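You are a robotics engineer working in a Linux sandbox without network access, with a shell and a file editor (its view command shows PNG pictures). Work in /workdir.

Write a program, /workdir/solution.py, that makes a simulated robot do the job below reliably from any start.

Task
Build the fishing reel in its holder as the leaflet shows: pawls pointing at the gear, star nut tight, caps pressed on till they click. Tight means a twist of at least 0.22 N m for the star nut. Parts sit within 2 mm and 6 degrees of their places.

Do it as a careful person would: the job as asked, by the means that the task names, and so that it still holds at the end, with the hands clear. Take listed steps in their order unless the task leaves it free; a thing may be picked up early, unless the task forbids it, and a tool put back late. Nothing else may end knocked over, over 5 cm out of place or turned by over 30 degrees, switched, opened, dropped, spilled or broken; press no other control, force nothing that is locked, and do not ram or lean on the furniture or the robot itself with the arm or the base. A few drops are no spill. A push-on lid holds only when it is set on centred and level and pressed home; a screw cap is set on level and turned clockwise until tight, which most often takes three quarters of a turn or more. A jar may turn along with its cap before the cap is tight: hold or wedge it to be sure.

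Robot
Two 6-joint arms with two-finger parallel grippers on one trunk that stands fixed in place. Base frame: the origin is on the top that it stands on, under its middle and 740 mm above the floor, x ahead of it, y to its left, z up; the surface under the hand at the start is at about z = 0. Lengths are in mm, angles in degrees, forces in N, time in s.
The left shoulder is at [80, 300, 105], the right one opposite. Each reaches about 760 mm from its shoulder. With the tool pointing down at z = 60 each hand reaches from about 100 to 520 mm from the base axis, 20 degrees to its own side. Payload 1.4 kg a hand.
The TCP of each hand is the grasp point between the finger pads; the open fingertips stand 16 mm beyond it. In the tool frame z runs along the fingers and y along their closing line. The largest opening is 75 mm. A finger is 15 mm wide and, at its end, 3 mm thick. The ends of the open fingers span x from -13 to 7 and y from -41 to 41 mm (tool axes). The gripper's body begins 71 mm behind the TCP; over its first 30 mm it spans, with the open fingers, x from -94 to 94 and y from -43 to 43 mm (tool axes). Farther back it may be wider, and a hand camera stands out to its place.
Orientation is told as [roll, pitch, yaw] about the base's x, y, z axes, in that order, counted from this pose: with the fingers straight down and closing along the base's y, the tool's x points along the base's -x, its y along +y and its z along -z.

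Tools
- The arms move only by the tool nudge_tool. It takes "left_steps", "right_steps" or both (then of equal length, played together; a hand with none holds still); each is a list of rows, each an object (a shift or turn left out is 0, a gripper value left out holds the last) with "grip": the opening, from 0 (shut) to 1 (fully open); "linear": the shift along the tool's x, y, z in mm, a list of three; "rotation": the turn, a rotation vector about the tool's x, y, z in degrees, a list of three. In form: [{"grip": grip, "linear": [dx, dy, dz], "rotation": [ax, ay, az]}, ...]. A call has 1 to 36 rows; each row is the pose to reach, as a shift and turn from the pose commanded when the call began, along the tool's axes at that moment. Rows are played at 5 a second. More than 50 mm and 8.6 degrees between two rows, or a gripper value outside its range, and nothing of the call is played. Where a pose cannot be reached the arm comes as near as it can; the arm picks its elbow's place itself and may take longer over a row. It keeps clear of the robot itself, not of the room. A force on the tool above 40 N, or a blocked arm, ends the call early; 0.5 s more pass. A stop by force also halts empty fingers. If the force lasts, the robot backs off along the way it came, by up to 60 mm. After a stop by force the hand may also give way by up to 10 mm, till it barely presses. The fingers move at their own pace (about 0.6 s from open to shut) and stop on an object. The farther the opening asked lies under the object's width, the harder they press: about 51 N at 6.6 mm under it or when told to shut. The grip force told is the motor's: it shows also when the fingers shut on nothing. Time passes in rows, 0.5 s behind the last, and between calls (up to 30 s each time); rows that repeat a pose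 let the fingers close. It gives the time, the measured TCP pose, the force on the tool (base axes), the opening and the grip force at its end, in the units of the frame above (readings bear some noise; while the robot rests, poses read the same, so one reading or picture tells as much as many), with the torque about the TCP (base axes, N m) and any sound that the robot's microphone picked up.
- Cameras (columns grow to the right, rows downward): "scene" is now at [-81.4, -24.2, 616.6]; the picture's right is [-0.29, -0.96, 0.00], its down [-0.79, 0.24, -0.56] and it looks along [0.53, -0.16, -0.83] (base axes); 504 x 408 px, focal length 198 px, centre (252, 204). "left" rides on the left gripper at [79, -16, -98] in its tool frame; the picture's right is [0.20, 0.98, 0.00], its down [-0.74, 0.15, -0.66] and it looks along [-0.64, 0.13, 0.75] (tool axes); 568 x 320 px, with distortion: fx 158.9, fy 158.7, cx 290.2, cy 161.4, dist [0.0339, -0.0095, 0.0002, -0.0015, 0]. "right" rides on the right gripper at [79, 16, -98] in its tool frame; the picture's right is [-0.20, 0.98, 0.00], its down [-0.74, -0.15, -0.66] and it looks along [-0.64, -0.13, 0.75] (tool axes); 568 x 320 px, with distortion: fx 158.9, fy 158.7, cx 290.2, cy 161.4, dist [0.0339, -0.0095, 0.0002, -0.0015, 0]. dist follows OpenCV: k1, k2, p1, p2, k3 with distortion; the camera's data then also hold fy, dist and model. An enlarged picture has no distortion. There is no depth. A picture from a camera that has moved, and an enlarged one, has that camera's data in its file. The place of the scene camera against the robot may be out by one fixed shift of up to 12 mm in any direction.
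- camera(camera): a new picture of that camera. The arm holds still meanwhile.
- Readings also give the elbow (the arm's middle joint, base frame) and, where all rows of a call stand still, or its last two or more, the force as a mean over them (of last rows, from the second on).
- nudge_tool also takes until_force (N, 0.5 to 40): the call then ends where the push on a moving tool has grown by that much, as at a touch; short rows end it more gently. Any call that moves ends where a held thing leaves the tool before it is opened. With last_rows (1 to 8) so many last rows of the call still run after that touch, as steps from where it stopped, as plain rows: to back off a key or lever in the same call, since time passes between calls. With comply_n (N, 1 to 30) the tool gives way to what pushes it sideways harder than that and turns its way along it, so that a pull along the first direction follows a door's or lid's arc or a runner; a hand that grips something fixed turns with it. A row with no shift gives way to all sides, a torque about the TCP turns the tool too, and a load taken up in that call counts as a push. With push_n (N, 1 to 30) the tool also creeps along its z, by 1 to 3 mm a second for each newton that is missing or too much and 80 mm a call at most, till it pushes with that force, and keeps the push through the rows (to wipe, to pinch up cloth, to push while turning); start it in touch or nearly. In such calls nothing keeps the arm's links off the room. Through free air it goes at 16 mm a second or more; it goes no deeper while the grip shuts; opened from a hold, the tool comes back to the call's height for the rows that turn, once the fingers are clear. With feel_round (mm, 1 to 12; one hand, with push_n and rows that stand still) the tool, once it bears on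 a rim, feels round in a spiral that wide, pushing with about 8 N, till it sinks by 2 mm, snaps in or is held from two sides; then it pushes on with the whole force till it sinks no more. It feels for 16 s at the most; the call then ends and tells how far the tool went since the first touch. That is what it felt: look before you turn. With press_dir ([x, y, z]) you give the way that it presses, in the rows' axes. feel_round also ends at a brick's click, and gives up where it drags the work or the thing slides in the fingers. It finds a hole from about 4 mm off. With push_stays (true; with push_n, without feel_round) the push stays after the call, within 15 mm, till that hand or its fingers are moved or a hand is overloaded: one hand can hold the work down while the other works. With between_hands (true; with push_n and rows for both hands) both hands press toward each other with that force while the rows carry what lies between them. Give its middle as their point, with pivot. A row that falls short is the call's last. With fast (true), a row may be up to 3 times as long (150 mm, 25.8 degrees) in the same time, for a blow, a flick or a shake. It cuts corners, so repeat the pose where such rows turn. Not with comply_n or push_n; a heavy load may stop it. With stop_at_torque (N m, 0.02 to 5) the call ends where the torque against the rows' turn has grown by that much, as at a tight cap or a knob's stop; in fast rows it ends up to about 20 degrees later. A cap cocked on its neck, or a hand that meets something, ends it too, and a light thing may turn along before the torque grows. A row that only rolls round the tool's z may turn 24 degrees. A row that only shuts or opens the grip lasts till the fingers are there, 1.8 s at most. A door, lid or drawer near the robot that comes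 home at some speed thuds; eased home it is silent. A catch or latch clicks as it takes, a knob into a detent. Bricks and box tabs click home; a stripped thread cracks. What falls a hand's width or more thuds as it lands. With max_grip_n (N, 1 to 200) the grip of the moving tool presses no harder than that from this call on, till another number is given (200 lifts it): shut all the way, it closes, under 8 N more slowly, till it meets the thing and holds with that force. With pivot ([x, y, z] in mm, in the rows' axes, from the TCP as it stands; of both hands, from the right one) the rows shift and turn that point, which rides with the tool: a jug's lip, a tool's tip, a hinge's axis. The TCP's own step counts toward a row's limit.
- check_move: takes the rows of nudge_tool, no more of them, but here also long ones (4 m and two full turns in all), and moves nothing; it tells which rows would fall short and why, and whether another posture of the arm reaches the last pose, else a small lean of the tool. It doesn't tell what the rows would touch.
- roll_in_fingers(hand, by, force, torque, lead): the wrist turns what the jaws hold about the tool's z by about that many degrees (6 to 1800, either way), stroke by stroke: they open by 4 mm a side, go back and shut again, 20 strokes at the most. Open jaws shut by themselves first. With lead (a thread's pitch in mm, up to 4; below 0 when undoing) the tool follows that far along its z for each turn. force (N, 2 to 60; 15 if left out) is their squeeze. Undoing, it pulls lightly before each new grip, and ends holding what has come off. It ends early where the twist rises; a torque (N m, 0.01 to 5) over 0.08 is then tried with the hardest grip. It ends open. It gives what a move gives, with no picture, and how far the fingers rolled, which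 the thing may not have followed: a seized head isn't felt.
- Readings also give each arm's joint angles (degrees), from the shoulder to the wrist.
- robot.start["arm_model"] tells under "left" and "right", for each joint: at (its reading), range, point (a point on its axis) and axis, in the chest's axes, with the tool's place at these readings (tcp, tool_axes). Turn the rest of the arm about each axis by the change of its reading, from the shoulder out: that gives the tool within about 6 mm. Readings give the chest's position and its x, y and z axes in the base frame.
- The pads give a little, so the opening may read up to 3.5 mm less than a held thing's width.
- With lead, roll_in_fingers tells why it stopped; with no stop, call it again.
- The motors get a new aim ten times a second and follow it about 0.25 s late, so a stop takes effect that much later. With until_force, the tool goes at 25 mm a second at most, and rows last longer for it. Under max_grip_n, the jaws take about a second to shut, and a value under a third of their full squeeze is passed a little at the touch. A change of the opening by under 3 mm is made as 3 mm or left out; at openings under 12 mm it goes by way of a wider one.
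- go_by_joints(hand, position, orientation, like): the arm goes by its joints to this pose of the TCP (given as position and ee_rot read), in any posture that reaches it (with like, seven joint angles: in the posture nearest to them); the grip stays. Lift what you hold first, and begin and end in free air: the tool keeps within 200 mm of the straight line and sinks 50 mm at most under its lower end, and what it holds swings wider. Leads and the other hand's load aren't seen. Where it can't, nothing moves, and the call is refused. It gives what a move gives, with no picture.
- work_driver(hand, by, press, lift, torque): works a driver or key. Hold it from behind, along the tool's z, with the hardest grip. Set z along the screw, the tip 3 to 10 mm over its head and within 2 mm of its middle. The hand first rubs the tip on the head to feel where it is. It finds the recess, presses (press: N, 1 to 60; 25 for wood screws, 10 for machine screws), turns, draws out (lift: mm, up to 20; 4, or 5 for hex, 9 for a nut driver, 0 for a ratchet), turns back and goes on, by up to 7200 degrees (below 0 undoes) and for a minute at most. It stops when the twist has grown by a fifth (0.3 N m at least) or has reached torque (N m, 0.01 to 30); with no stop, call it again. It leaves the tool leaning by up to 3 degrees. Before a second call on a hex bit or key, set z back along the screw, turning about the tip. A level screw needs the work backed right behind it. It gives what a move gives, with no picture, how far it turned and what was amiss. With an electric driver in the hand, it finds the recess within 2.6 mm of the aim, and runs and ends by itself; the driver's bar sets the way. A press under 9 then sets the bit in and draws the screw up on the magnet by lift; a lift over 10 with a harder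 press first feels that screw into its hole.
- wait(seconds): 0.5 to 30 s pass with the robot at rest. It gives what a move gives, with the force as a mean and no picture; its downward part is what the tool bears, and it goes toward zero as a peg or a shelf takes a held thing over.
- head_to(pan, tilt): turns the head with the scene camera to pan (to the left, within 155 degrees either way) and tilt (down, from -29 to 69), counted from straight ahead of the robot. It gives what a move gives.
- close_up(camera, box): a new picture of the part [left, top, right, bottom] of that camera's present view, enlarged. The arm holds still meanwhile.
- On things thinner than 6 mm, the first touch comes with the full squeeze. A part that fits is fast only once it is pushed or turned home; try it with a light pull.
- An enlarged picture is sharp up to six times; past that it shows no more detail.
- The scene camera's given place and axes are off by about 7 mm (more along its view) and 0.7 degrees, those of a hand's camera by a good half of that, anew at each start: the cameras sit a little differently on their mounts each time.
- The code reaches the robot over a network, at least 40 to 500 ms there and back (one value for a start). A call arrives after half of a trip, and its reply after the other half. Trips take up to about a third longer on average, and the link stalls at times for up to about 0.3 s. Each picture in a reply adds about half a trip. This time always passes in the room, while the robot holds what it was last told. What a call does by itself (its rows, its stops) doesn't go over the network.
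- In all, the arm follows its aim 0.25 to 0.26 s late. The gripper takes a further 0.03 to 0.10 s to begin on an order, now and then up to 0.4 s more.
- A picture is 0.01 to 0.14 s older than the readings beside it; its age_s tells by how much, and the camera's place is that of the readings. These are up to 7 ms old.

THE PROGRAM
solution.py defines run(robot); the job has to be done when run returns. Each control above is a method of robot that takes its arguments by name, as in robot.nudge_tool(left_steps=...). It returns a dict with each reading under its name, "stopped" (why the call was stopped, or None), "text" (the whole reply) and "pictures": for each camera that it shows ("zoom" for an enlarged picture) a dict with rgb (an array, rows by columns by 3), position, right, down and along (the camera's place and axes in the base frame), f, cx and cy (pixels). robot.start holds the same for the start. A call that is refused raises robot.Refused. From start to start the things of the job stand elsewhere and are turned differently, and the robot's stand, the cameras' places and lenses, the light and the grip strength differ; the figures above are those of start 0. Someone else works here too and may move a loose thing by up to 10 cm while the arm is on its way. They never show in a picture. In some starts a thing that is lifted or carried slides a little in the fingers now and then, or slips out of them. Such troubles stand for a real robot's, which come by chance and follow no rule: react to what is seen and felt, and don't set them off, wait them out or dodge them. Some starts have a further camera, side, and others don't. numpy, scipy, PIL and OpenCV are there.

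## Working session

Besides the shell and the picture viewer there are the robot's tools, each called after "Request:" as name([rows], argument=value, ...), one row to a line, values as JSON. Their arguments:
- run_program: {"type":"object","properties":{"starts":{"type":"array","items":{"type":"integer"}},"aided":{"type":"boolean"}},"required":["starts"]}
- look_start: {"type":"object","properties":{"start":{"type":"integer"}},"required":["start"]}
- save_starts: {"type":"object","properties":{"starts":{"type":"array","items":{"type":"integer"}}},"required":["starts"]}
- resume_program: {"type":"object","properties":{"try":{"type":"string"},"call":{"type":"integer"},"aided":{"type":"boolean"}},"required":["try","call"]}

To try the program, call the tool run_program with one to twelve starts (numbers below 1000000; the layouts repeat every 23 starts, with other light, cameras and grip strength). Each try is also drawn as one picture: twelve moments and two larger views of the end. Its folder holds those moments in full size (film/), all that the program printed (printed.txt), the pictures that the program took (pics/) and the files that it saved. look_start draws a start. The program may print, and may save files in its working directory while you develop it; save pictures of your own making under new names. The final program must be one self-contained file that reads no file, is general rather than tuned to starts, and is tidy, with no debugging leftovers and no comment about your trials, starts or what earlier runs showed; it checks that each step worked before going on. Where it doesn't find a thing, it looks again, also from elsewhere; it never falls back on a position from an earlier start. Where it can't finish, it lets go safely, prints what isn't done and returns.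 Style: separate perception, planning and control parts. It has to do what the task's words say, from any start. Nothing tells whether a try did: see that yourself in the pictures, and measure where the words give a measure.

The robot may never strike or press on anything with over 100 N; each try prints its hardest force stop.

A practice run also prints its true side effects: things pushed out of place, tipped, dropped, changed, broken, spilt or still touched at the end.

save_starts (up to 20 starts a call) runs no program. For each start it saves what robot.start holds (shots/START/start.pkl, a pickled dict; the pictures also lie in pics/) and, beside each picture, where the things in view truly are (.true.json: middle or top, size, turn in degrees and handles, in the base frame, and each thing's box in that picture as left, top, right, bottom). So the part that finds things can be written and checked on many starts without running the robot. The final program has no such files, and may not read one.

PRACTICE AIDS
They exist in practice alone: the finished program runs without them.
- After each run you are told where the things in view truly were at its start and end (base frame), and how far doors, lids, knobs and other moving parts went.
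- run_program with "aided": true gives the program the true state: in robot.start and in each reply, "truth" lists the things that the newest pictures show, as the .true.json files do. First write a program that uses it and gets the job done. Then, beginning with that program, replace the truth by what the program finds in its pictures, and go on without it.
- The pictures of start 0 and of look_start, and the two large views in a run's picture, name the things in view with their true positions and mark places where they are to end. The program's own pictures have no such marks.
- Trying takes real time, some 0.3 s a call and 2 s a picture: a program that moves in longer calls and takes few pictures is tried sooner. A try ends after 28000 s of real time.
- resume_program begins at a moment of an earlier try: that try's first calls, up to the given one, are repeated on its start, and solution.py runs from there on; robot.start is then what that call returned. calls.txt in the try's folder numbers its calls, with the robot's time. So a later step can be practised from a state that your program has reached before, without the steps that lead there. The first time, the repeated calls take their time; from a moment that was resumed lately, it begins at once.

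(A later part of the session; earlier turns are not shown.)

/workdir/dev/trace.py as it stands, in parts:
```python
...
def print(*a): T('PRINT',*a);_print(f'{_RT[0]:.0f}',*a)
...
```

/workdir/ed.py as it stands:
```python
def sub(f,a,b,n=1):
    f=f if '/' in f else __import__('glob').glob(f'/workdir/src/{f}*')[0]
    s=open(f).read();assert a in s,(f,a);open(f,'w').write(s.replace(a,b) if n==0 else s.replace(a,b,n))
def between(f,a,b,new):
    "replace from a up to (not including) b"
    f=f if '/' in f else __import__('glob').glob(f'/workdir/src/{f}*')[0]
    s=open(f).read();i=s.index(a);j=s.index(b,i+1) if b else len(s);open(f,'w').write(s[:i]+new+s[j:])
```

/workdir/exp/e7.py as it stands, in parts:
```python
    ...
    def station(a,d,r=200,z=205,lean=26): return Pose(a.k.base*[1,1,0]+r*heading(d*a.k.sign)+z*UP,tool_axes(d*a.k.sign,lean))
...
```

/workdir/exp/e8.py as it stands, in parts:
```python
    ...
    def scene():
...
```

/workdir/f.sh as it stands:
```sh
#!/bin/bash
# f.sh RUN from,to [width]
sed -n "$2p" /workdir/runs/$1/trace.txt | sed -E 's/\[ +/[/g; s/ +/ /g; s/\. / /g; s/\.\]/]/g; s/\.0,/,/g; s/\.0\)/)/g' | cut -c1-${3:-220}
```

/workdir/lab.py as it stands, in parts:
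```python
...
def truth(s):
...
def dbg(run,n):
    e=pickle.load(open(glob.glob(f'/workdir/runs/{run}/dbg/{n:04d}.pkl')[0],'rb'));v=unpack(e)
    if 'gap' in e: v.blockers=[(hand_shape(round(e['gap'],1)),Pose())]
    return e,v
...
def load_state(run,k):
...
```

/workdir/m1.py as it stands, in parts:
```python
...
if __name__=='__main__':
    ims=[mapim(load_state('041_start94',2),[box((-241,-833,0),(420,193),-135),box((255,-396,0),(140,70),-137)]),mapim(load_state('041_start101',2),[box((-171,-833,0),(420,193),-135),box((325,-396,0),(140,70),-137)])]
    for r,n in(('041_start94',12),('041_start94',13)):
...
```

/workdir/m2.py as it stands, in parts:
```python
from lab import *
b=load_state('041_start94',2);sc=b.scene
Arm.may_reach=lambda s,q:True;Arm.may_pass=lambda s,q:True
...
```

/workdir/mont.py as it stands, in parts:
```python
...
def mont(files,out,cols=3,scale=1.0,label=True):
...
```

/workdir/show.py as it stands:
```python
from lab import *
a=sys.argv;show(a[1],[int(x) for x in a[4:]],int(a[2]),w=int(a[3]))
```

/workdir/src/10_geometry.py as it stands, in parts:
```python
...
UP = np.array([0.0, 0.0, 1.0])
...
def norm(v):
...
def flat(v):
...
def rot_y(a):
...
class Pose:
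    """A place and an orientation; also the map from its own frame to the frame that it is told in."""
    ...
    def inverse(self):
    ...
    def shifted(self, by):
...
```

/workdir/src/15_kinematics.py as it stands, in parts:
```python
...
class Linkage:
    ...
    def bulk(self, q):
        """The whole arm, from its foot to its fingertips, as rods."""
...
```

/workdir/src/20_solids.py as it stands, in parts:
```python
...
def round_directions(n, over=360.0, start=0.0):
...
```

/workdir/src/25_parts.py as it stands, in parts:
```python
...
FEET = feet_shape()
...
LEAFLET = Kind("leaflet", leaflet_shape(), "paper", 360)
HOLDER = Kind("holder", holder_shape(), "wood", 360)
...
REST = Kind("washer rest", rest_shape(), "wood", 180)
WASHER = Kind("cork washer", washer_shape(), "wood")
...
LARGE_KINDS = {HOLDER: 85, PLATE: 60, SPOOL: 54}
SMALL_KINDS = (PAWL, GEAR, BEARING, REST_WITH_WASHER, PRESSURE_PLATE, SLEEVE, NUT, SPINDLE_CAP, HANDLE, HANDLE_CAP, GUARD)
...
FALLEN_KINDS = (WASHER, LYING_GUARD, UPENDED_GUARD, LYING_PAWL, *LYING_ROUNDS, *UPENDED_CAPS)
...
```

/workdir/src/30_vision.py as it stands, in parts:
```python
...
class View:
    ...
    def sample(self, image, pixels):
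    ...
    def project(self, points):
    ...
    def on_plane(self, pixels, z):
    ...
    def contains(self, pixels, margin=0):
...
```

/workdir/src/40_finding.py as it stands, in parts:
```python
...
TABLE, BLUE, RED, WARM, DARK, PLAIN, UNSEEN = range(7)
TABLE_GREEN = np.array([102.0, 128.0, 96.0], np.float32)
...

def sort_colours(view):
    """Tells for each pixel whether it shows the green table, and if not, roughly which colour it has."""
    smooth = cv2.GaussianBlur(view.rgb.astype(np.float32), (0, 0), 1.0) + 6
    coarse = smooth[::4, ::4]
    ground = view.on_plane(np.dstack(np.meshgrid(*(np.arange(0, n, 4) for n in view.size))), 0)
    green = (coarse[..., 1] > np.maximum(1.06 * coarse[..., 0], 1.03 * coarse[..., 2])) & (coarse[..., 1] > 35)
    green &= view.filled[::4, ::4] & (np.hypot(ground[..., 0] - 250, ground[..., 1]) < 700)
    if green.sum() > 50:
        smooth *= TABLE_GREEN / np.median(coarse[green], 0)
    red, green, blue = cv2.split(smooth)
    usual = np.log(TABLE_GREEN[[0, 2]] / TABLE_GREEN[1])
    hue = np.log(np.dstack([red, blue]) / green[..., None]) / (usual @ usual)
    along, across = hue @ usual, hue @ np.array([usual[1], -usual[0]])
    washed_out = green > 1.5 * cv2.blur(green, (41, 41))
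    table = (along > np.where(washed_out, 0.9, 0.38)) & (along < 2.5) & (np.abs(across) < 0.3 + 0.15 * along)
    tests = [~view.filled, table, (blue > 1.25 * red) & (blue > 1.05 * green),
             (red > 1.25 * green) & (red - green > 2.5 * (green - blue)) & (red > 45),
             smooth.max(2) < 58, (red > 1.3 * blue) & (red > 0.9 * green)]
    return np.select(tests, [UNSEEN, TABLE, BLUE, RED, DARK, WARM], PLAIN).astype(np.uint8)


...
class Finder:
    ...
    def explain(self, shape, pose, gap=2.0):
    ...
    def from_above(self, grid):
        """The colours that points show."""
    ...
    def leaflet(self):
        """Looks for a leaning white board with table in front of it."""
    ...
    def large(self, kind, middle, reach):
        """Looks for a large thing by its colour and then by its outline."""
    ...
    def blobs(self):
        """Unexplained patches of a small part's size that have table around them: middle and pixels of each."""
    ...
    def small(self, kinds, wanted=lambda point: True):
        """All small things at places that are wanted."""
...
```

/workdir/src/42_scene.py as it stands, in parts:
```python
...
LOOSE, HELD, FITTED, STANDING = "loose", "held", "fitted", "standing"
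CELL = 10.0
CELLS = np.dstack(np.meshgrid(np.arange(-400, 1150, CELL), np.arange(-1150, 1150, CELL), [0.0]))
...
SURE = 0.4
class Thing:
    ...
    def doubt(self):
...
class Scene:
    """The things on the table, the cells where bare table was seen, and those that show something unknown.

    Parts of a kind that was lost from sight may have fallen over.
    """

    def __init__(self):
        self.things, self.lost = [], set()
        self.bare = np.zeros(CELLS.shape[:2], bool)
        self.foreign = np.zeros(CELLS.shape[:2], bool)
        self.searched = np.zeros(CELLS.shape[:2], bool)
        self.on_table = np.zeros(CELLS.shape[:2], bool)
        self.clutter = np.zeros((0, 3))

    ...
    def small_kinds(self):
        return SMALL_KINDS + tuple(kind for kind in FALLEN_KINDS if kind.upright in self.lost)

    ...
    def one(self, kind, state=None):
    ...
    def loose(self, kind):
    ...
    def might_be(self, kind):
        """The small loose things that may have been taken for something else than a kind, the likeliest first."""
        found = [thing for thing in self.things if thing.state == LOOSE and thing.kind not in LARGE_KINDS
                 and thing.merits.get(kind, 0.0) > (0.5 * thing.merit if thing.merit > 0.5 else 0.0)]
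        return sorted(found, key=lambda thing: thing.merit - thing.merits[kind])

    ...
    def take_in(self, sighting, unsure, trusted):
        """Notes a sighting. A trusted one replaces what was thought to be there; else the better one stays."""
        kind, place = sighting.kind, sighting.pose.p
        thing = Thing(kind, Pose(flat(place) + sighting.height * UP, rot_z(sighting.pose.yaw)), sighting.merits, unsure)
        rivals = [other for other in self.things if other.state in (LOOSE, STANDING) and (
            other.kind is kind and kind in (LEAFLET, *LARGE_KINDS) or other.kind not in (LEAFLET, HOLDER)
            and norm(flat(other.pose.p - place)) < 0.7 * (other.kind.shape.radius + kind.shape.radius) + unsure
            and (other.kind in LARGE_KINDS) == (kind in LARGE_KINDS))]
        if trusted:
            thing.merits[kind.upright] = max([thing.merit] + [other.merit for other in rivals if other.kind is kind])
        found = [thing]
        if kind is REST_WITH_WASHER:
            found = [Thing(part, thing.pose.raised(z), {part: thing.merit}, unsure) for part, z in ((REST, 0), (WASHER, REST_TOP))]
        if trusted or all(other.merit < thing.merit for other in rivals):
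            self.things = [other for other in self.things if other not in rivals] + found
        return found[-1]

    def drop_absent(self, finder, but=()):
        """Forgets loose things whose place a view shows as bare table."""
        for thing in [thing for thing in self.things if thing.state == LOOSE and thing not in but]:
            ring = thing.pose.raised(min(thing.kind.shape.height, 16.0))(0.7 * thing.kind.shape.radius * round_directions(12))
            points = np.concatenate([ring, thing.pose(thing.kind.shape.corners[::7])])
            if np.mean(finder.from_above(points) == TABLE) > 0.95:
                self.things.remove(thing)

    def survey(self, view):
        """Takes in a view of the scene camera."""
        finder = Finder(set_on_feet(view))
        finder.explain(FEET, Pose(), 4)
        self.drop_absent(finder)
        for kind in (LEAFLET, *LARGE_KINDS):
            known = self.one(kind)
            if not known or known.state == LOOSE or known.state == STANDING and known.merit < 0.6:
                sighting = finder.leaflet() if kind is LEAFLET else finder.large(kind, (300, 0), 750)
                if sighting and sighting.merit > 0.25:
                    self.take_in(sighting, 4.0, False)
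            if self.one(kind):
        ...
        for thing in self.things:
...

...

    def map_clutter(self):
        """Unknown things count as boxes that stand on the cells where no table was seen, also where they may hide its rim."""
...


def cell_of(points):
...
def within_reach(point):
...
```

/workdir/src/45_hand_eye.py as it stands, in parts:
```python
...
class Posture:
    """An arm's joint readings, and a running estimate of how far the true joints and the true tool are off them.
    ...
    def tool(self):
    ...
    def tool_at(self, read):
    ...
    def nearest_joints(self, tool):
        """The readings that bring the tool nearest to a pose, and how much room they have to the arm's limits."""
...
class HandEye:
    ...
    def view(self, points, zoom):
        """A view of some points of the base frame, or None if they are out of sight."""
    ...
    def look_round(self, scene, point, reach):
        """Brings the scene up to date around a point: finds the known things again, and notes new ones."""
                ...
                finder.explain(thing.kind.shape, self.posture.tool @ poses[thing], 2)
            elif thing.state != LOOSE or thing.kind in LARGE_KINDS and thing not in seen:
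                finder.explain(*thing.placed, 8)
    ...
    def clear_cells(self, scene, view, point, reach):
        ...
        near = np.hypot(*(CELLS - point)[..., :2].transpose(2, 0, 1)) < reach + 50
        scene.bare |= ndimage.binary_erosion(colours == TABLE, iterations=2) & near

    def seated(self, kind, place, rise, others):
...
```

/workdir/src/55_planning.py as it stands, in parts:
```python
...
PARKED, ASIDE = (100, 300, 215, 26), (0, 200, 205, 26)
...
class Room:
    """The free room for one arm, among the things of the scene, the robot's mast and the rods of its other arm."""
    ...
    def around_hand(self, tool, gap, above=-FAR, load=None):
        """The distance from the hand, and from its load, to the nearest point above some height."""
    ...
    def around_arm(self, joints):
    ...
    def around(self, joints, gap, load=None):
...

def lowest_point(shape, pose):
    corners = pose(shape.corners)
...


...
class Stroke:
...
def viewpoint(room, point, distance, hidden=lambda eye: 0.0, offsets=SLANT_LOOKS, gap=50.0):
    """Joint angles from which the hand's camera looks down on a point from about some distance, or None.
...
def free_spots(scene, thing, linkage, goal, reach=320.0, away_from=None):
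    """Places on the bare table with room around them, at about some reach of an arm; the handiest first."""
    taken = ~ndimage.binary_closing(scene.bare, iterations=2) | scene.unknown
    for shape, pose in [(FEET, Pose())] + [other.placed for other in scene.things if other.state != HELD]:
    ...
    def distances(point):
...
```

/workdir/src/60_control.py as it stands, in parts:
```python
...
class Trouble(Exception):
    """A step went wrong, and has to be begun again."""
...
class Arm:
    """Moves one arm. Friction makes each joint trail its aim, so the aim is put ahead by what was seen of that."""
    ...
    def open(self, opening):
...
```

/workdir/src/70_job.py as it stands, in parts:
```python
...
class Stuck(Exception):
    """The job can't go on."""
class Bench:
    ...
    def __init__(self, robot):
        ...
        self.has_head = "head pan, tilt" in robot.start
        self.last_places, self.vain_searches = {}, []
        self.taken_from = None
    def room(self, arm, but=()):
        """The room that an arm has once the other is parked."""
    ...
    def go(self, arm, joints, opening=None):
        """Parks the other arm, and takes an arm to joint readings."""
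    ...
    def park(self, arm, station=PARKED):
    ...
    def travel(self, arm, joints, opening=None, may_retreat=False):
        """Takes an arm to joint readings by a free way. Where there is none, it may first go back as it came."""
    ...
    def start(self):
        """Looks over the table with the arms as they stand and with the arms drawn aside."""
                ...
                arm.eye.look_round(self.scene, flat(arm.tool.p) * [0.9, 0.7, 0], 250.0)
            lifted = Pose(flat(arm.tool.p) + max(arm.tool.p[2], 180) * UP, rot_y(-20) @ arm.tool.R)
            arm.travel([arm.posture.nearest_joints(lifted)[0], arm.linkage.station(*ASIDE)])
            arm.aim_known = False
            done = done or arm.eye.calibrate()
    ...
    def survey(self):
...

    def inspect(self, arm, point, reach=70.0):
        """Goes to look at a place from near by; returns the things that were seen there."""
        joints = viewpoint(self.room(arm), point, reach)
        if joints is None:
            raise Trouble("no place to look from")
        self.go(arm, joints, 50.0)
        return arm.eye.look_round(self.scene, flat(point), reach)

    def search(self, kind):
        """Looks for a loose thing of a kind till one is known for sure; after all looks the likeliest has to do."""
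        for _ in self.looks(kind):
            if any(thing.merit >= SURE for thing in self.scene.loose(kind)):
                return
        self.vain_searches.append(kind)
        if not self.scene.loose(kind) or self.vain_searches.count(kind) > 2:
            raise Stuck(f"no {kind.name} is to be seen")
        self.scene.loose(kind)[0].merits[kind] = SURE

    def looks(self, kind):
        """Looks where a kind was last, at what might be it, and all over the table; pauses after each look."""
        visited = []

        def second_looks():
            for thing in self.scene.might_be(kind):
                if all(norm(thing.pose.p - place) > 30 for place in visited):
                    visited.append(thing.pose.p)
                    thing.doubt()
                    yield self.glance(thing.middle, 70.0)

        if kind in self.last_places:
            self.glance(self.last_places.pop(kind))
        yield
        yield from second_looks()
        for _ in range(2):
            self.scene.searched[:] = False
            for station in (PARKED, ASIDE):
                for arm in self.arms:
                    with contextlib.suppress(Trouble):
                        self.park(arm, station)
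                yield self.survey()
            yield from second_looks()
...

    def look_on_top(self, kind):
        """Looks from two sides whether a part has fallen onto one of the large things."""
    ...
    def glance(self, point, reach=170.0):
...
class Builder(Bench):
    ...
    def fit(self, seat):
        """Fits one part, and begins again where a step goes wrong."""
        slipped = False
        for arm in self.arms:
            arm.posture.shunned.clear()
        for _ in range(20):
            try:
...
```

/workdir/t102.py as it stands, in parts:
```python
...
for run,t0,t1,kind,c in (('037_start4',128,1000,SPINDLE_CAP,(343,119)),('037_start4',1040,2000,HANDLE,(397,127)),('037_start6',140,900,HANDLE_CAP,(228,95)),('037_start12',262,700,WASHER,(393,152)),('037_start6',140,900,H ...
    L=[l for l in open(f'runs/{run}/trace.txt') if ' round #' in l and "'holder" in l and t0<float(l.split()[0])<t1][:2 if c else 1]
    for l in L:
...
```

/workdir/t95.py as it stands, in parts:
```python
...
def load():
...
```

```bash
cd /workdir && n=$(grep -n "FIT 11" runs/041_start145/trace.txt | cut -d: -f1); m=$(grep -n "FIT 12" runs/041_start145/trace.txt | cut -d: -f1); ./f.sh 041_start145 $((n+100)),$m 220 | grep -E "PICK|DRAG|TEXT|TRUTH|SET_DOWN" | sed -E 's/ err \[.*//; s/hand out of reach, approached as far as the arm can: row [0-9]+//' | cut -c1-130 | head -40; n=$(grep -n "FIT 7" runs/041_start95/trace.txt | cut -d: -f1); ./f.sh 041_start95 $((n+100)),$((n+135)) 250 | grep -v -E "round #[0-9]+ \[\]|follow .*(holder|handle|pressure|sleeve|cap|nut) " | sed -E 's/ err \[.*//' | cut -c1-190; python3 show.py 041_start95 3 460 227 263 264 266
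```

```text
2145.4 TEXT right  (row 33: the arm would meet the robot's body; short by 3.0 mm and 1.0 degrees)
2177.4 DRAG spindle cap r 114 ('lean', 50, 'q', array([84, 21, 124, 82, -23, 69]), 'style', (12.500000000000002, 90), 'len', 22)
2188.6 TEXT right  (row 33: the arm would meet the robot's body; short by 5.0 mm and 2.0 degrees)
2220.6 DRAG spindle cap r 114 ('lean', 50, 'q', array([84, 21, 124, 82, -23, 69]), 'style', (12.500000000000002, 90), 'len', 22)
2232.3 TEXT right  (row 33: the arm would meet the robot's body; short by 6.0 mm and 2.0 degrees)
2264.5 DRAG spindle cap r 114 ('lean', 50, 'q', array([84, 21, 124, 82, -23, 69]), 'style', (12.500000000000002, 90), 'len', 22)
2277.0 TEXT right  (row 33: the arm would meet the robot's body; short by 4.0 mm and 1.0 degrees)
2308.9 DRAG spindle cap r 114 ('lean', 49, 'q', array([84, 21, 124, 82, -23, 69]), 'style', (12.500000000000002, 90), 'len', 22)
2321.1 TEXT right  (row 34: the arm would meet the robot's body; short by 4.0 mm and 1.0 degrees)
2354.3 DRAG spindle cap r 114 ('lean', 50, 'q', array([84, 21, 124, 82, -23, 69]), 'style', (12.500000000000002, 90), 'len', 22)
2373.8 TRUTH spindle cap (89, -181, 8) -82.00 tilt 11
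2375.4 TRUTH spindle cap (81, -162, 7) -81.00
2377.6 TRUTH spindle cap (81, -159, 7) -81.00
2379.5 DRAG spindle cap r 132 ('lean', 40, 'q', array([73, 14, 123, 79, 15, -69]), 'style', (12.500000000000002, 90), 'len', 26)
2398.8 TRUTH spindle cap (82, -159, 7) -81.00
2400.4 TRUTH spindle cap (102, -141, 7) -87.00
2402.7 TRUTH spindle cap (103, -139, 7) -87.00
2431.4 PICK left spindle cap [98.9 -148.5 0 ] r 450 way -4 lean 24 spare 6.00
2445.6 TRUTH spindle cap (102, -139, 7) -87.00
2447.3 TRUTH spindle cap (102, -138, 17) -87.00
2448.9 TRUTH spindle cap (361, 173, 144) -12.00 tilt 1
2456.7 TRUTH spindle cap (355, 168, 129) -12.00 tilt 1
2459.9 TRUTH spindle cap (355, 167, 125) -12.00 tilt 2
2462.9 TRUTH spindle cap (357, 168, 124) -12.00 tilt 1
2465.8 TRUTH spindle cap (357, 169, 123) -12.00 tilt 1
2467.0 TRUTH spindle cap (358, 169, 124) -12.00 tilt 1
2468.2 TRUTH spindle cap (358, 167, 121) -12.00 tilt 1
2470.1 TRUTH spindle cap (359, 168, 126) -11.00 tilt 2
2471.3 TRUTH spindle cap (359, 167, 126) -12.00 tilt 1
2474.2 TRUTH spindle cap (359, 166, 127) -12.00 tilt 1
2477.0 TRUTH spindle cap (358, 167, 125) -12.00 tilt 2
2478.2 TRUTH spindle cap (357, 167, 123) -12.00 tilt 2
2479.5 TRUTH spindle cap (357, 167, 124) -12.00 tilt 2
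2480.7 TRUTH spindle cap (357, 167, 116) -12.00 tilt 2
2484.0 TRUTH spindle cap (357, 167, 116) -12.00 tilt 1
2485.8 TRUTH spindle cap (357, 167, 115) -12.00 tilt 1
2489.5 TEXT heard: snap
2490.8 TRUTH spindle cap (357, 167, 115) -12.00
 875.9 travel right [[373, -378, 76]]
 879.4 round #262 ['handle 0.63 [452.7 -385.2]', 'cork washer 0.41 [381.7 -406.6]', 'cork washer 0.35 [406.2 -381 ]']
 879.4 plan cork washer ('right', 0.1, 10)
 879.4 travel right [[348, -395, 91]]
 883.0 follow #263 cork washer FAIL 0.16 152 tool [0 0 0] [0 0 0] thing [0 0] 0.00
 883.0 round #264 ['cork washer 0.44 [381.4 -408 ]', 'cork washer 0.40 [407.7 -382.1]']
 885.4 plan cork washer ('right', 0.1, 10)
 885.4 PICK right cork washer [381.4 -408 15 ] r 339 way 17 lean 10 spare 6.00
 885.4 travel right [[379, -407, 44]]
 887.8 follow #265 cork washer FAIL 0.17 395 tool [0 0 0] [0 0 0] thing [0 0] 0.00
 887.8 follow #266 cork washer FAIL ASTRAY 0.18 396 tool [0 0 0] [0 0 0] thing [0 0] 0.00
 887.8 follow #267 cork washer FAIL 0.17 395 tool [0 0 0] [0 0 0] thing [0 0] 0.00
 887.8 PRINT Once more: the cork washer isn't where it was
 887.8 plan cork washer ('right', 0.2, 10)
 889.8 travel right [[348, -396, 91]]
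 891.7 follow #268 cork washer FAIL 0.19 157 tool [0 0 0] [0 0 0] thing [0 0] 0.00
 891.7 round #269 ['cork washer 0.45 [381.1 -408.8]', 'cork washer 0.39 [408.5 -383.6]']
 894.2 plan cork washer ('right', 0.2, 10)
 894.2 PICK right cork washer [381.1 -408.8 15 ] r 339 way -12 lean 10 spare 6.00
 894.2 travel right [[379, -407, 44]]
 896.4 follow #270 cork washer FAIL 0.16 373 tool [0 0 0] [0 0 0] thing [0 0] 0.00
 896.4 follow #271 cork washer FAIL ASTRAY 0.15 306 tool [0 0 0] [0 0 0] thing [0 0] 0.00
 896.4 follow #272 cork washer FAIL 0.16 373 tool [0 0 0] [0 0 0] thing [0 0] 0.00
 896.4 PRINT Once more: the cork washer isn't where it was
 896.4 plan cork washer ('right', 0.5, 10)
 898.5 travel right [[347, -397, 91]]
 900.1 follow #273 cork washer FAIL 0.20 157 tool [0 0 0] [0 0 0] thing [0 0] 0.00
 900.1 round #274 ['cork washer 0.45 [382.2 -406.5]']
 902.2 plan cork washer ('right', 0.5, 10)
 902.2 PICK right cork washer [382.2 -406.5 15 ] r 339 way 47 lean 10 spare 6.00
 902.2 travel right [[380, -407, 44]]
 905.6 follow #275 cork washer FAIL 0.17 312 tool [0 0 0] [0 0 0] thing [0 0] 0.00
 905.6 follow #276 cork washer FAIL ASTRAY 0.30 245 tool [0 0 0] [0 0 0] thing [0 0] 0.00
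 905.6 follow #277 cork washer FAIL 0.17 312 tool [0 0 0] [0 0 0] thing [0 0] 0.00
 905.6 PRINT Once more: the cork washer isn't where it was
```

View /workdir/v/a.png

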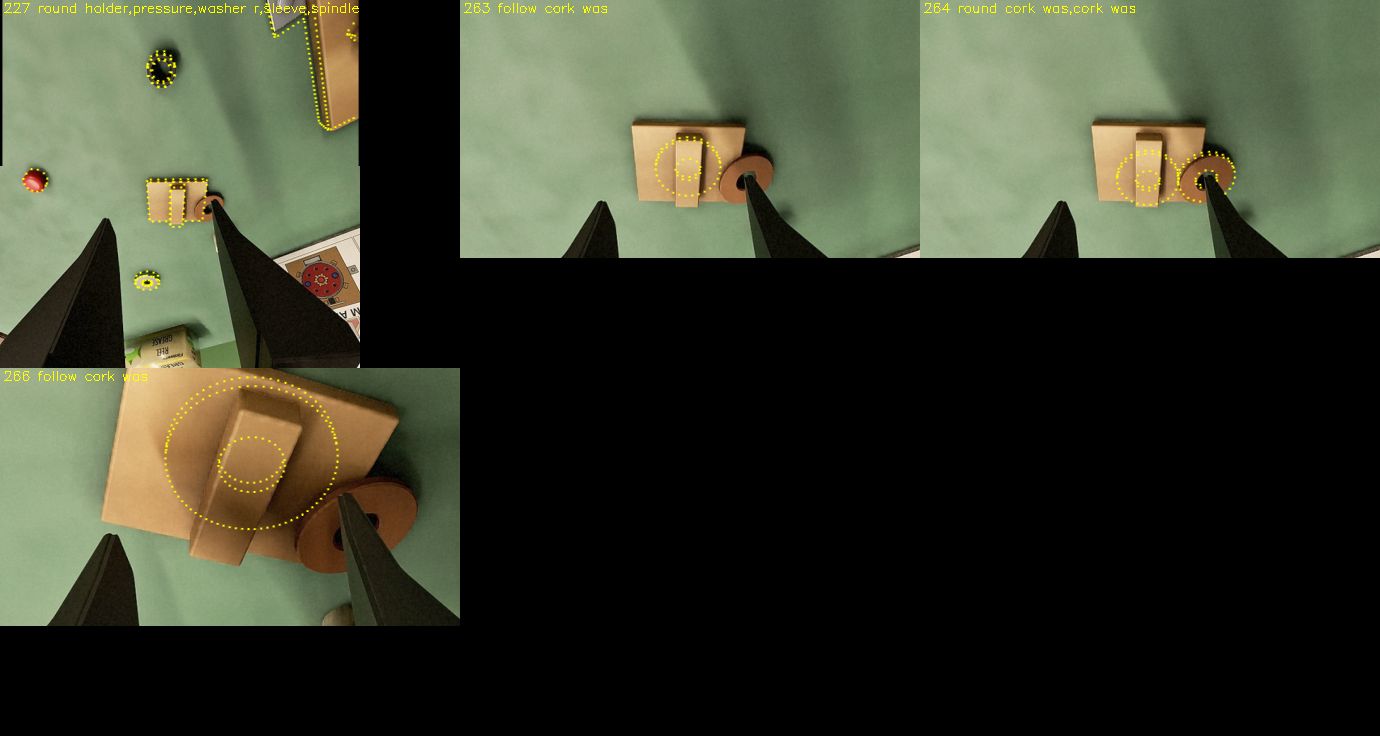

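```bash
cd /workdir && cat > m3.py <<'E'
from lab import *
Arm.may_reach=lambda s,q:True;Arm.may_pass=lambda s,q:True
for s in range(23):
    runs=[r for r in sorted(glob.glob('runs/0[2-9][0-9]_start*/state0.pkl')) if int(r.split('start')[1].split('/')[0])%23==s]
    if not runs: print(s,'none');continue
    b=load_state(runs[-1].split('/')[1],0);sc=b.scene;L=sc.one(LEAFLET);H=sc.one(HOLDER);st=pickle.load(open(f'shots/{s}/start.pkl','rb'))
    out=[]
    sc.things=[L];cl=sc.clutter;sc.clutter=np.zeros((0,3))
    for a in b.arms:
        a.posture=Posture(a.side,st);r=b.room(a);lifted=Pose(flat(a.tool.p)+max(a.tool.p[2],180)*UP,rot_y(-20)@a.tool.R)
        path=[a.posture.read,a.posture.nearest_joints(lifted)[0],a.linkage.station(*ASIDE),a.linkage.station(*PARKED)]
        f=lambda q:min(r.around_hand(a.posture.tool_at(q),75),r.around_arm(q))
        out.append((a.tool.p.round().astype(int).tolist(),round(f(path[0])),[round(min(f(q) for q in np.linspace(x,y,15))) for x,y in zip(path,path[1:])]))
    print(s,L.pose.p[:2].round(),round(L.pose.yaw),'inH',H.pose.inverse()(L.pose.p)[:2].round(),*out)
E
python3 m3.py
```

```text
0 [648.  36.] -48 inH [  4. 348.] ([397, 296, 130], 25, [20, 61, 61]) ([396, -296, 124], 61, [61, 61, 61])
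1 [ 621. -237.] -92 inH [ 60. 334.] ([396, 296, 120], 61, [61, 61, 61]) ([396, -296, 124], 61, [61, 61, 61])
2 [ 504. -107.] -137 inH [ 35. 345.] ([396, 296, 131], 61, [61, 61, 61]) ([397, -298, 132], -10, [-16, -11, 44])
3 [ 630. -145.] -89 inH [-32. 347.] ([394, 295, 125], 61, [61, 61, 61]) ([397, -295, 125], 61, [61, 61, 61])
4 [588. -71.] -132 inH [  1. 330.] ([394, 295, 124], 61, [61, 61, 61]) ([305, -296, 126], 20, [20, 61, 61])
5 [672. -12.] -47 inH [ 53. 326.] ([393, 295, 144], 61, [61, 61, 61]) ([235, -501, 126], 61, [61, 61, 61])
6 [640. 113.] -92 inH [  7. 354.] ([393, 296, 122], 61, [61, 61, 61]) ([397, -295, 124], 61, [61, 61, 61])
7 [601. -63.] -131 inH [-13. 335.] ([397, 296, 121], 61, [61, 61, 61]) ([303, -296, 127], 61, [61, 61, 61])
8 [ 606. -199.] -89 inH [ 16. 321.] ([397, 296, 122], 61, [61, 61, 61]) ([397, -296, 124], 61, [61, 61, 61])
9 [ 556. -114.] -139 inH [ 59. 337.] ([397, 295, 125], 61, [61, 61, 61]) ([293, -245, 128], 12, [7, 41, 61])
10 [592. -19.] -132 inH [ 11. 339.] ([189, 628, 120], 61, [61, 61, 61]) ([396, -295, 124], 26, [17, 22, 61])
11 [600. -65.] -135 inH [-10. 335.] ([397, 295, 129], 61, [61, 61, 61]) ([397, -302, 132], -2, [-4, 11, 61])
12 [561.  -7.] -135 inH [ 17. 302.] ([160, 541, 125], 61, [61, 61, 61]) ([396, -295, 124], 37, [27, 33, 61])
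13 [608. -84.] -135 inH [  0. 359.] ([161, 541, 127], 61, [61, 61, 61]) ([305, -296, 127], 61, [61, 61, 61])
14 [623.  68.] -46 inH [-32. 354.] ([396, 297, 130], 0, [0, 25, 61]) ([396, -295, 124], 61, [61, 61, 61])
15 [656. -29.] -45 inH [ 54. 307.] ([386, 222, 139], 61, [61, 61, 61]) ([396, -296, 124], 61, [61, 61, 61])
16 [584. -21.] -135 inH [ 17. 344.] ([397, 295, 121], 61, [61, 61, 61]) ([397, -295, 124], 28, [16, 23, 61])
17 [635.  30.] -46 inH [ -5. 335.] ([387, 221, 132], 3, [3, 45, 61]) ([396, -295, 124], 61, [61, 61, 61])
18 [649.  37.] -48 inH [  1. 349.] ([397, 295, 129], 22, [22, 61, 61]) ([397, -296, 124], 61, [61, 61, 61])
19 [598.  24.] -140 inH [-21. 320.] ([396, 295, 121], 61, [61, 61, 61]) ([396, -295, 124], 61, [61, 61, 61])
20 [644.  28.] -46 inH [  7. 340.] ([396, 295, 135], 38, [38, 61, 61]) ([396, -296, 124], 61, [61, 61, 61])
21 [ 626. -141.] -92 inH [-39. 341.] ([396, 296, 120], 61, [61, 61, 61]) ([397, -296, 124], 61, [61, 61, 61])
22 [625. 121.] -88 inH [ -4. 339.] ([396, 296, 121], 61, [61, 61, 61]) ([397, -296, 124], 61, [61, 61, 61])
```

```bash
cd /workdir && cat > m4.py <<'E'
from lab import *
import inspect
src=open('src/40_finding.py').read();a=src.index('def sort_colours');b=src.index('    tests = [')
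exec(src[a:b].replace('sort_colours','hues')+'    return along,across,table,green\n')
ims=[]
for run in ['041_start94','041_start101','041_start99','041_start95','041_start92','041_start108','041_start122','041_start145','041_start103']:
    ns=[int(l.split('#')[1].split()[0]) for l in open(f'runs/{run}/trace.txt') if ' survey #' in l][2:3]
    for n in ns:
        e,v=dbg(run,n);al,ac,tb,g=hues(v);px=v.project(CELLS);ok=v.contains(px)&(v.sample(tb.astype('u1'),px)>0)&(v.sample(v.filled.astype('u1'),px)>0)
        A=v.sample(cv2.blur(al.astype('f4'),(9,9)),px);C=v.sample(cv2.blur(ac.astype('f4'),(9,9)),px)
        t=[]
        for M,lo,hi in((A,0.3,2.5),(C,-.7,.7)):
            im=cv2.applyColorMap(np.clip((M-lo)/(hi-lo)*255,0,255).astype('u1'),cv2.COLORMAP_JET);im[~ok]=0;t.append(im.transpose(1,0,2)[::-1,::-1])
        ims.append(np.ascontiguousarray(np.hstack(t)))
mont(ims,'v/a.png',3)
E
python3 m4.py
```

```text
(no output)
```

View /workdir/v/a.png

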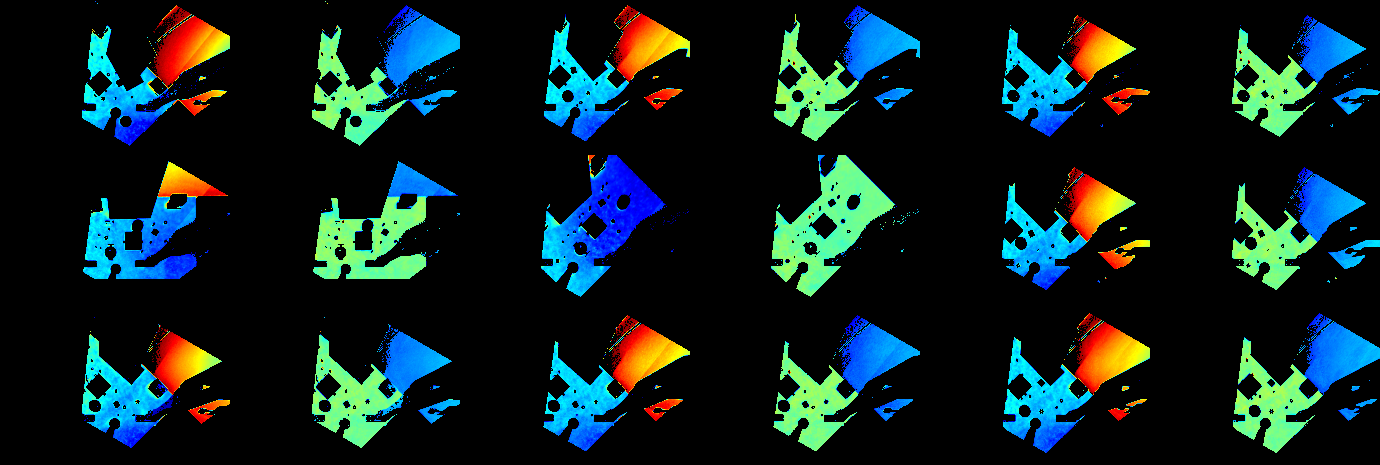

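```bash
cd /workdir && cat > m5.py <<'E'
from lab import *
src=open('src/40_finding.py').read();a=src.index('def sort_colours');b=src.index('    tests = [')
exec(src[a:b].replace('sort_colours','hues')+'    return along,across,table,green\n')
rows=[];P=[]
for d in sorted(glob.glob('runs/0[3-4][0-9]_start*/state0.pkl'))[-60:]:
    run=d.split('/')[1]
    try: b=load_state(run,0)
    except Exception: continue
    H=b.scene.one(HOLDER).pose;loc=H.inverse()(CELLS.reshape(-1,3)).reshape(CELLS.shape)
    P+=[H.inverse()(np.array(t['centre'],float)) for t in truth(int(run.split('start')[1])%23) if t['name'] in KINDS]
    ns=[int(l.split('#')[1].split()[0]) for l in open(f'runs/{run}/trace.txt') if ' survey #' in l][:4]
    for n in ns[len(ns)//2:]:
        if not os.path.exists(f'runs/{run}/dbg/{n:04d}.pkl'): continue
        e,v=dbg(run,n);al,ac,tb,g=hues(v);px=v.project(CELLS);tb=tb&v.filled;ok=v.contains(px)&(v.sample(tb.astype('u1'),px)>0)
        S=v.sample(cv2.blur(((al-2.5*ac)*tb).astype('f4'),(21,21))/(cv2.blur(tb.astype('f4'),(21,21))+.01),px)
        on=ok&(abs(loc[...,0])<550)&(abs(loc[...,1]-50)<330);off=ok&((loc[...,1]>520)|(abs(loc[...,0])>700))&within_reach(CELLS)
        rows.append((run[4:],n,np.percentile(S[on],[99,99.9]),on.sum(),np.percentile(S[off],[1,10,50]) if off.sum()>200 else None))
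A=np.array([r[2] for r in rows]);print(len(rows),'table 99/99.9: median',np.median(A,0),'max',A.max(0),np.sort(A[:,0])[-6:])
B=np.array([r[4] for r in rows if r[4] is not None]);print(len(B),'tent median',np.median(B,0),'min',B.min(0),np.sort(B[:,1])[:12])
P=np.array(P);print(P.min(0),P.max(0))
E
python3 m5.py
```

```text
92 table 99/99.9: median [1.45 1.78] max [1.81 2.63] [1.66 1.67 1.75 1.76 1.77 1.81]
38 tent median [1.72 2.36 2.76] min [0.25 0.94 2.01] [0.94 1.37 1.54 1.58 1.59 1.59 1.61 1.61 2.13 2.15 2.16 2.17]
[-526.31 -278.14    4.  ] [520.4 267.   49. ]
```

```bash
cd /workdir && cat > e1.py <<'E'
from ed import *
between('40','def sort_colours(view):','    washed_out = ','''def hues(view):
    """A view's colours without their cast, and how far each pixel's hue lies along and across that of the table."""
    smooth = cv2.GaussianBlur(view.rgb.astype(np.float32), (0, 0), 1.0) + 6
    coarse = smooth[::4, ::4]
    ground = view.on_plane(np.dstack(np.meshgrid(*(np.arange(0, n, 4) for n in view.size))), 0)
    green = (coarse[..., 1] > np.maximum(1.06 * coarse[..., 0], 1.03 * coarse[..., 2])) & (coarse[..., 1] > 35)
    green &= view.filled[::4, ::4] & (np.hypot(ground[..., 0] - 250, ground[..., 1]) < 700)
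    if green.sum() > 50:
        smooth *= TABLE_GREEN / np.median(coarse[green], 0)
    usual = np.log(TABLE_GREEN[[0, 2]] / TABLE_GREEN[1])
    hue = np.log(smooth[..., ::2] / smooth[..., 1:2]) / (usual @ usual)
    return smooth, hue @ usual, hue @ np.array([usual[1], -usual[0]])


def other_green(view, green):
    """Of the green pixels of a view, the wide areas whose green isn't that of the table."""
    _, along, across = hues(view)
    brighter = cv2.blur(((along - 2.5 * across - 1.95) * green).astype(np.float32), (21, 21)) > 0.001
    return green & (cv2.morphologyEx(brighter.astype(np.uint8), cv2.MORPH_OPEN, np.ones((41, 41), np.uint8)) > 0)


def sort_colours(view):
    """Tells for each pixel whether it shows the green table, and if not, roughly which colour it has."""
    smooth, along, across = hues(view)
    red, green, blue = cv2.split(smooth)
''')
sub('42','''    """The things on the table, the cells where bare table was seen, and those that show something unknown.
''','''    """The things on the table, specks that weren't recognised, and the cells that show bare table or something unknown.
''')
sub('42','self.things, self.lost = [], set()','self.things, self.specks, self.lost = [], [], set()')
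sub('42','return SMALL_KINDS + tuple(kind for kind in FALLEN_KINDS if kind.upright in self.lost)',
 'return SMALL_KINDS + tuple(kind for kind in FALLEN_KINDS if kind.upright in self.lost) + (REST,) * (WASHER in self.lost)')
sub('42','''                 and thing.merits.get(kind, 0.0) > (0.5 * thing.merit if thing.merit > 0.5 else 0.0)]
        return sorted(found, key=lambda thing: thing.merit - thing.merits[kind])''','''                 and (thing.merit < 0.5 or thing.merits.get(kind, 0.0) > 0.5 * thing.merit)]
        return sorted(found, key=lambda thing: thing.merit - thing.merits.get(kind, 0.0))''')
between('42','        rivals = [other for other in self.things','        if trusted:\n','''
        def is_rival(other):
            if other.kind is kind and kind in (LEAFLET, *LARGE_KINDS):
                return True
            if other.kind in (LEAFLET, HOLDER) or {kind, other.kind} == {REST, WASHER} and other not in self.resting_washers:
                return False
            return ((other.kind in LARGE_KINDS) == (kind in LARGE_KINDS) and kind is not LEAFLET
                    and norm(flat(other.pose.p - place)) < 0.7 * (other.kind.shape.radius + kind.shape.radius) + unsure)

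        rivals = [other for other in self.things if other.state in (LOOSE, STANDING) and is_rival(other)]
''')
sub('42','if thing.state == LOOSE and thing not in but]:\n            ring','if (thing.state == LOOSE or thing.kind is REST) and thing not in but]:\n            ring')
between('42','        finder.explain(FEET, Pose(), 4)\n','    def map_clutter','''        finder.colours[other_green(view, finder.colours == TABLE)] = PLAIN
        finder.explain(FEET, Pose(), 4)
        self.drop_absent(finder)
        for kind in (LEAFLET, *LARGE_KINDS):
            known = self.one(kind)
            if not known or known.state == LOOSE or kind is LEAFLET or known.state == STANDING and known.merit < 0.6:
                sighting = finder.leaflet() if kind is LEAFLET else finder.large(kind, (300, 0), 750)
                if sighting and sighting.merit > 0.25:
                    self.take_in(sighting, 4.0, kind is LEAFLET and sighting.merit > 0.75)
            if self.one(kind):
                finder.explain(*self.one(kind).placed, 6)
        for thing in self.things:
            if thing.state == FITTED:
                finder.explain(*thing.placed, 6)
        for sighting in finder.small(self.small_kinds, within_reach):
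            self.take_in(sighting, 4.0, False)
        colours = finder.from_above(CELLS)
        self.bare |= colours == TABLE
        self.searched |= ndimage.binary_erosion(colours == TABLE, np.ones((3, 3)))
        self.foreign |= (colours != UNSEEN) & (finder.view.sample(finder.explained, finder.view.project(CELLS)) == 0)
        self.map_clutter()
        specks = [finder.view.on_plane(middle, 4) for middle, _ in finder.blobs()]
        self.specks += [speck for speck in specks if within_reach(speck) and (self.on_table & ~self.unknown)[cell_of(speck)]]

    def least_searched(self, likeliest):
        """The place with the most table around it where a part may have been missed, rather near some point; or None."""
        open_cells = self.on_table & ~self.searched & within_reach(CELLS)
        for shape, pose in [(FEET, Pose())] + [thing.placed for thing in self.things if thing.state != HELD]:
            open_cells &= (shape.distances(pose.inverse()(CELLS.reshape(-1, 3))) > 15).reshape(open_cells.shape)
        weights = np.where(self.unknown, 0.05, 1.0) * open_cells
        density = cv2.GaussianBlur(weights, (0, 0), 60 / CELL) * open_cells
        ranks = density * (density > 0.002) * np.exp(-np.linalg.norm(CELLS - likeliest, axis=2) / 100)
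        return CELLS.reshape(-1, 3)[ranks.argmax()] if ranks.any() else None

''')
sub('45','''            elif thing.state != LOOSE or thing.kind in LARGE_KINDS and thing not in seen:''','''            elif thing.state != LOOSE and thing.kind is not REST or thing.kind in LARGE_KINDS and thing not in seen:''')
sub('45','iterations=2) & near\n','iterations=2) & near & scene.on_table\n')
sub('55','taken = ~ndimage.binary_closing(scene.bare, iterations=2) | scene.unknown','taken = ~ndimage.binary_closing(scene.bare, iterations=2) | scene.unknown | ~scene.on_table')
sub('55','''def lowest_point(shape, pose):''','''def way_out(room):
    """Joint angles by which an arm leaves the pose that it starts in: away from what stands near, up, and drawn in."""
    posture = room.posture

    def stations(shift):
        aside = posture.tool.shifted(shift + 0.3 * norm(shift) * UP)
        lifted = Pose(flat(aside.p) + max(aside.p[2], 180) * UP, rot_y(-20) @ aside.R)
        return [posture.nearest_joints(tool)[0] for tool in (aside, lifted)] + [posture.linkage.station(*ASIDE)]

    def cost(shift):
        path = [posture.read] + stations(shift)
        gaps = [room.around(joints, posture.gap) for a, b in zip(path, path[1:]) for joints in np.linspace(a, b, 8)]
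        return np.sum(np.minimum(np.array(gaps) - 35, 0) ** 2) + norm(shift)

    return stations(min([np.zeros(3), *50 * round_directions(12), *100 * round_directions(12)], key=cost))


def lowest_point(shape, pose):''')
sub('70','''            lifted = Pose(flat(arm.tool.p) + max(arm.tool.p[2], 180) * UP, rot_y(-20) @ arm.tool.R)
            arm.travel([arm.posture.nearest_joints(lifted)[0], arm.linkage.station(*ASIDE)])
''','''            arm.travel(way_out(Room(self.scene, arm, arm.partner.linkage.bulk(arm.partner.posture.read))))
''')
sub('70','self.last_places, self.vain_searches = {}, []','self.last_places, self.vain_searches, self.vain_looks = {}, [], []')
between('70','    def inspect(self','    def look_on_top','''    def inspect(self, arm, point, reach=70.0):
        """Goes to look at a place from near by, but not from where a look was in vain; returns the things seen there."""
        def staleness(eye):
            return sum(math.exp(-(norm(eye - old) / 60) ** 2) for old in self.vain_looks) / 2

        joints = viewpoint(self.room(arm), point, reach, staleness)
        if joints is None:
            raise Trouble("no place to look from")
        self.go(arm, joints, 50.0)
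        return arm.eye.look_round(self.scene, flat(point), reach)

    def search(self, kind):
        """Looks for a loose thing of a kind till one is known for sure; after all looks the likeliest has to do."""
        for _ in self.looks(kind):
            if any(thing.merit >= SURE for thing in self.scene.loose(kind)):
                return
            self.vain_looks += [arm.tool(arm.eye.mount.p) for arm in self.arms if not arm.parked]
        self.vain_searches.append(kind)
        if not self.scene.loose(kind) or self.vain_searches.count(kind) > 2:
            raise Stuck(f"no {kind.name} is to be seen")
        self.scene.loose(kind)[0].merits[kind] = SURE

    def looks(self, kind):
        """Looks where a kind was last, at what might be it, and all over the table; pauses after each look."""
        scene, last, visited = self.scene, self.last_places.pop(kind, None), []
        likeliest = flat(scene.one(HOLDER).pose.p) if last is None and scene.one(HOLDER) else np.zeros(3) if last is None else last

        def second_looks():
            specks = sorted(scene.specks, key=lambda speck: norm(speck - likeliest))
            for thing, point in [(thing, thing.middle) for thing in scene.might_be(kind)] + [(None, speck) for speck in specks]:
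                if all(norm(flat(point - place)) > 30 for place in visited):
                    visited.append(point)
                    if thing:
                        thing.doubt()
                    yield self.glance(point, 70.0)

        if last is not None:
            self.glance(last)
        yield
        for _ in range(2):
            for reach in () if last is None else (110.0, 110.0):
                yield self.glance(last, reach)
            yield from second_looks()
            scene.searched[:], scene.specks = False, []
            for station in (PARKED, ASIDE):
                for arm in self.arms:
                    with contextlib.suppress(Trouble):
                        self.park(arm, station)
                yield self.survey()
            yield from second_looks()
            if kind in scene.lost and kind not in LARGE_KINDS:
                yield self.look_on_top(kind)
            while (point := scene.least_searched(likeliest)) is not None:
                scene.searched |= np.linalg.norm(CELLS - point, axis=2) < 130
                yield self.glance(point)
                yield from second_looks()
            visited.clear()

''')
sub('70','''        slipped = False
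        for arm in self.arms:
            arm.posture.shunned.clear()
        for _ in range(20):''','''        slipped, self.vain_looks = False, []
        for arm in self.arms:
            arm.posture.shunned.clear()
        for _ in range(30):''')
E
python3 e1.py && sed -n '/def sight_seat/,/def insert/p' src/70_job.py
```

```text
    def sight_seat(self, arm, seat):
        """Looks at the load, the holder and the thing that carries the seat."""
        holder, base = self.scene.one(HOLDER), self.scene.one(seat.base)
        near = arm.eye.view(arm.tool([(0, 0, FINGERTIP)]), 4.0 if seat.kind.shape.radius < 30 else 2.0)
        views = (arm.eye.view([holder.middle - ahead * unit(flat(arm.tool.R[:, 0]))], 1.8) for ahead in (0, 60, 120))
        wide = next(filter(None, views), None)
        if wide is None:
            raise Trouble("the holder is out of sight")
        if arm.load:
            self.check_load(arm, view=near)
            for view in (near, wide):
                view.blockers.append((arm.load.kind.shape, arm.grasp.part))
        built = self.built(seat)
        seated = [self.fitted[seat]] if seat in self.fitted and not arm.load else []
        found = arm.eye.insist(wide, holder, [thing.placed for thing in seated + built], 0.25, play=holder.unsure / 2, yaw_play=0.5)
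        holder.unsure = 0.4
        if base is not holder:
            for thing in [thing for thing in built if thing is base or thing.kind is SPOOL and thing.turned]:
                others = [other.placed for other in seated + built if other is not thing]
                found = arm.eye.follow(wide, thing, others, 0.2, 0.7, 2.0) or found
            whole = Shape(Placed(thing.kind.shape, base.pose.inverse() @ thing.pose)
                          for thing in self.built(seat) if thing.pose.p[2] >= base.pose.p[2])
            found = arm.eye.follow(near, base, [thing.placed for thing in seated], 0.2, 0.7, 1.0, shape=whole) or found
        if not found:
            raise Trouble(f"the {base.kind.name} doesn't show")

    def insert(self, arm, seat):
```

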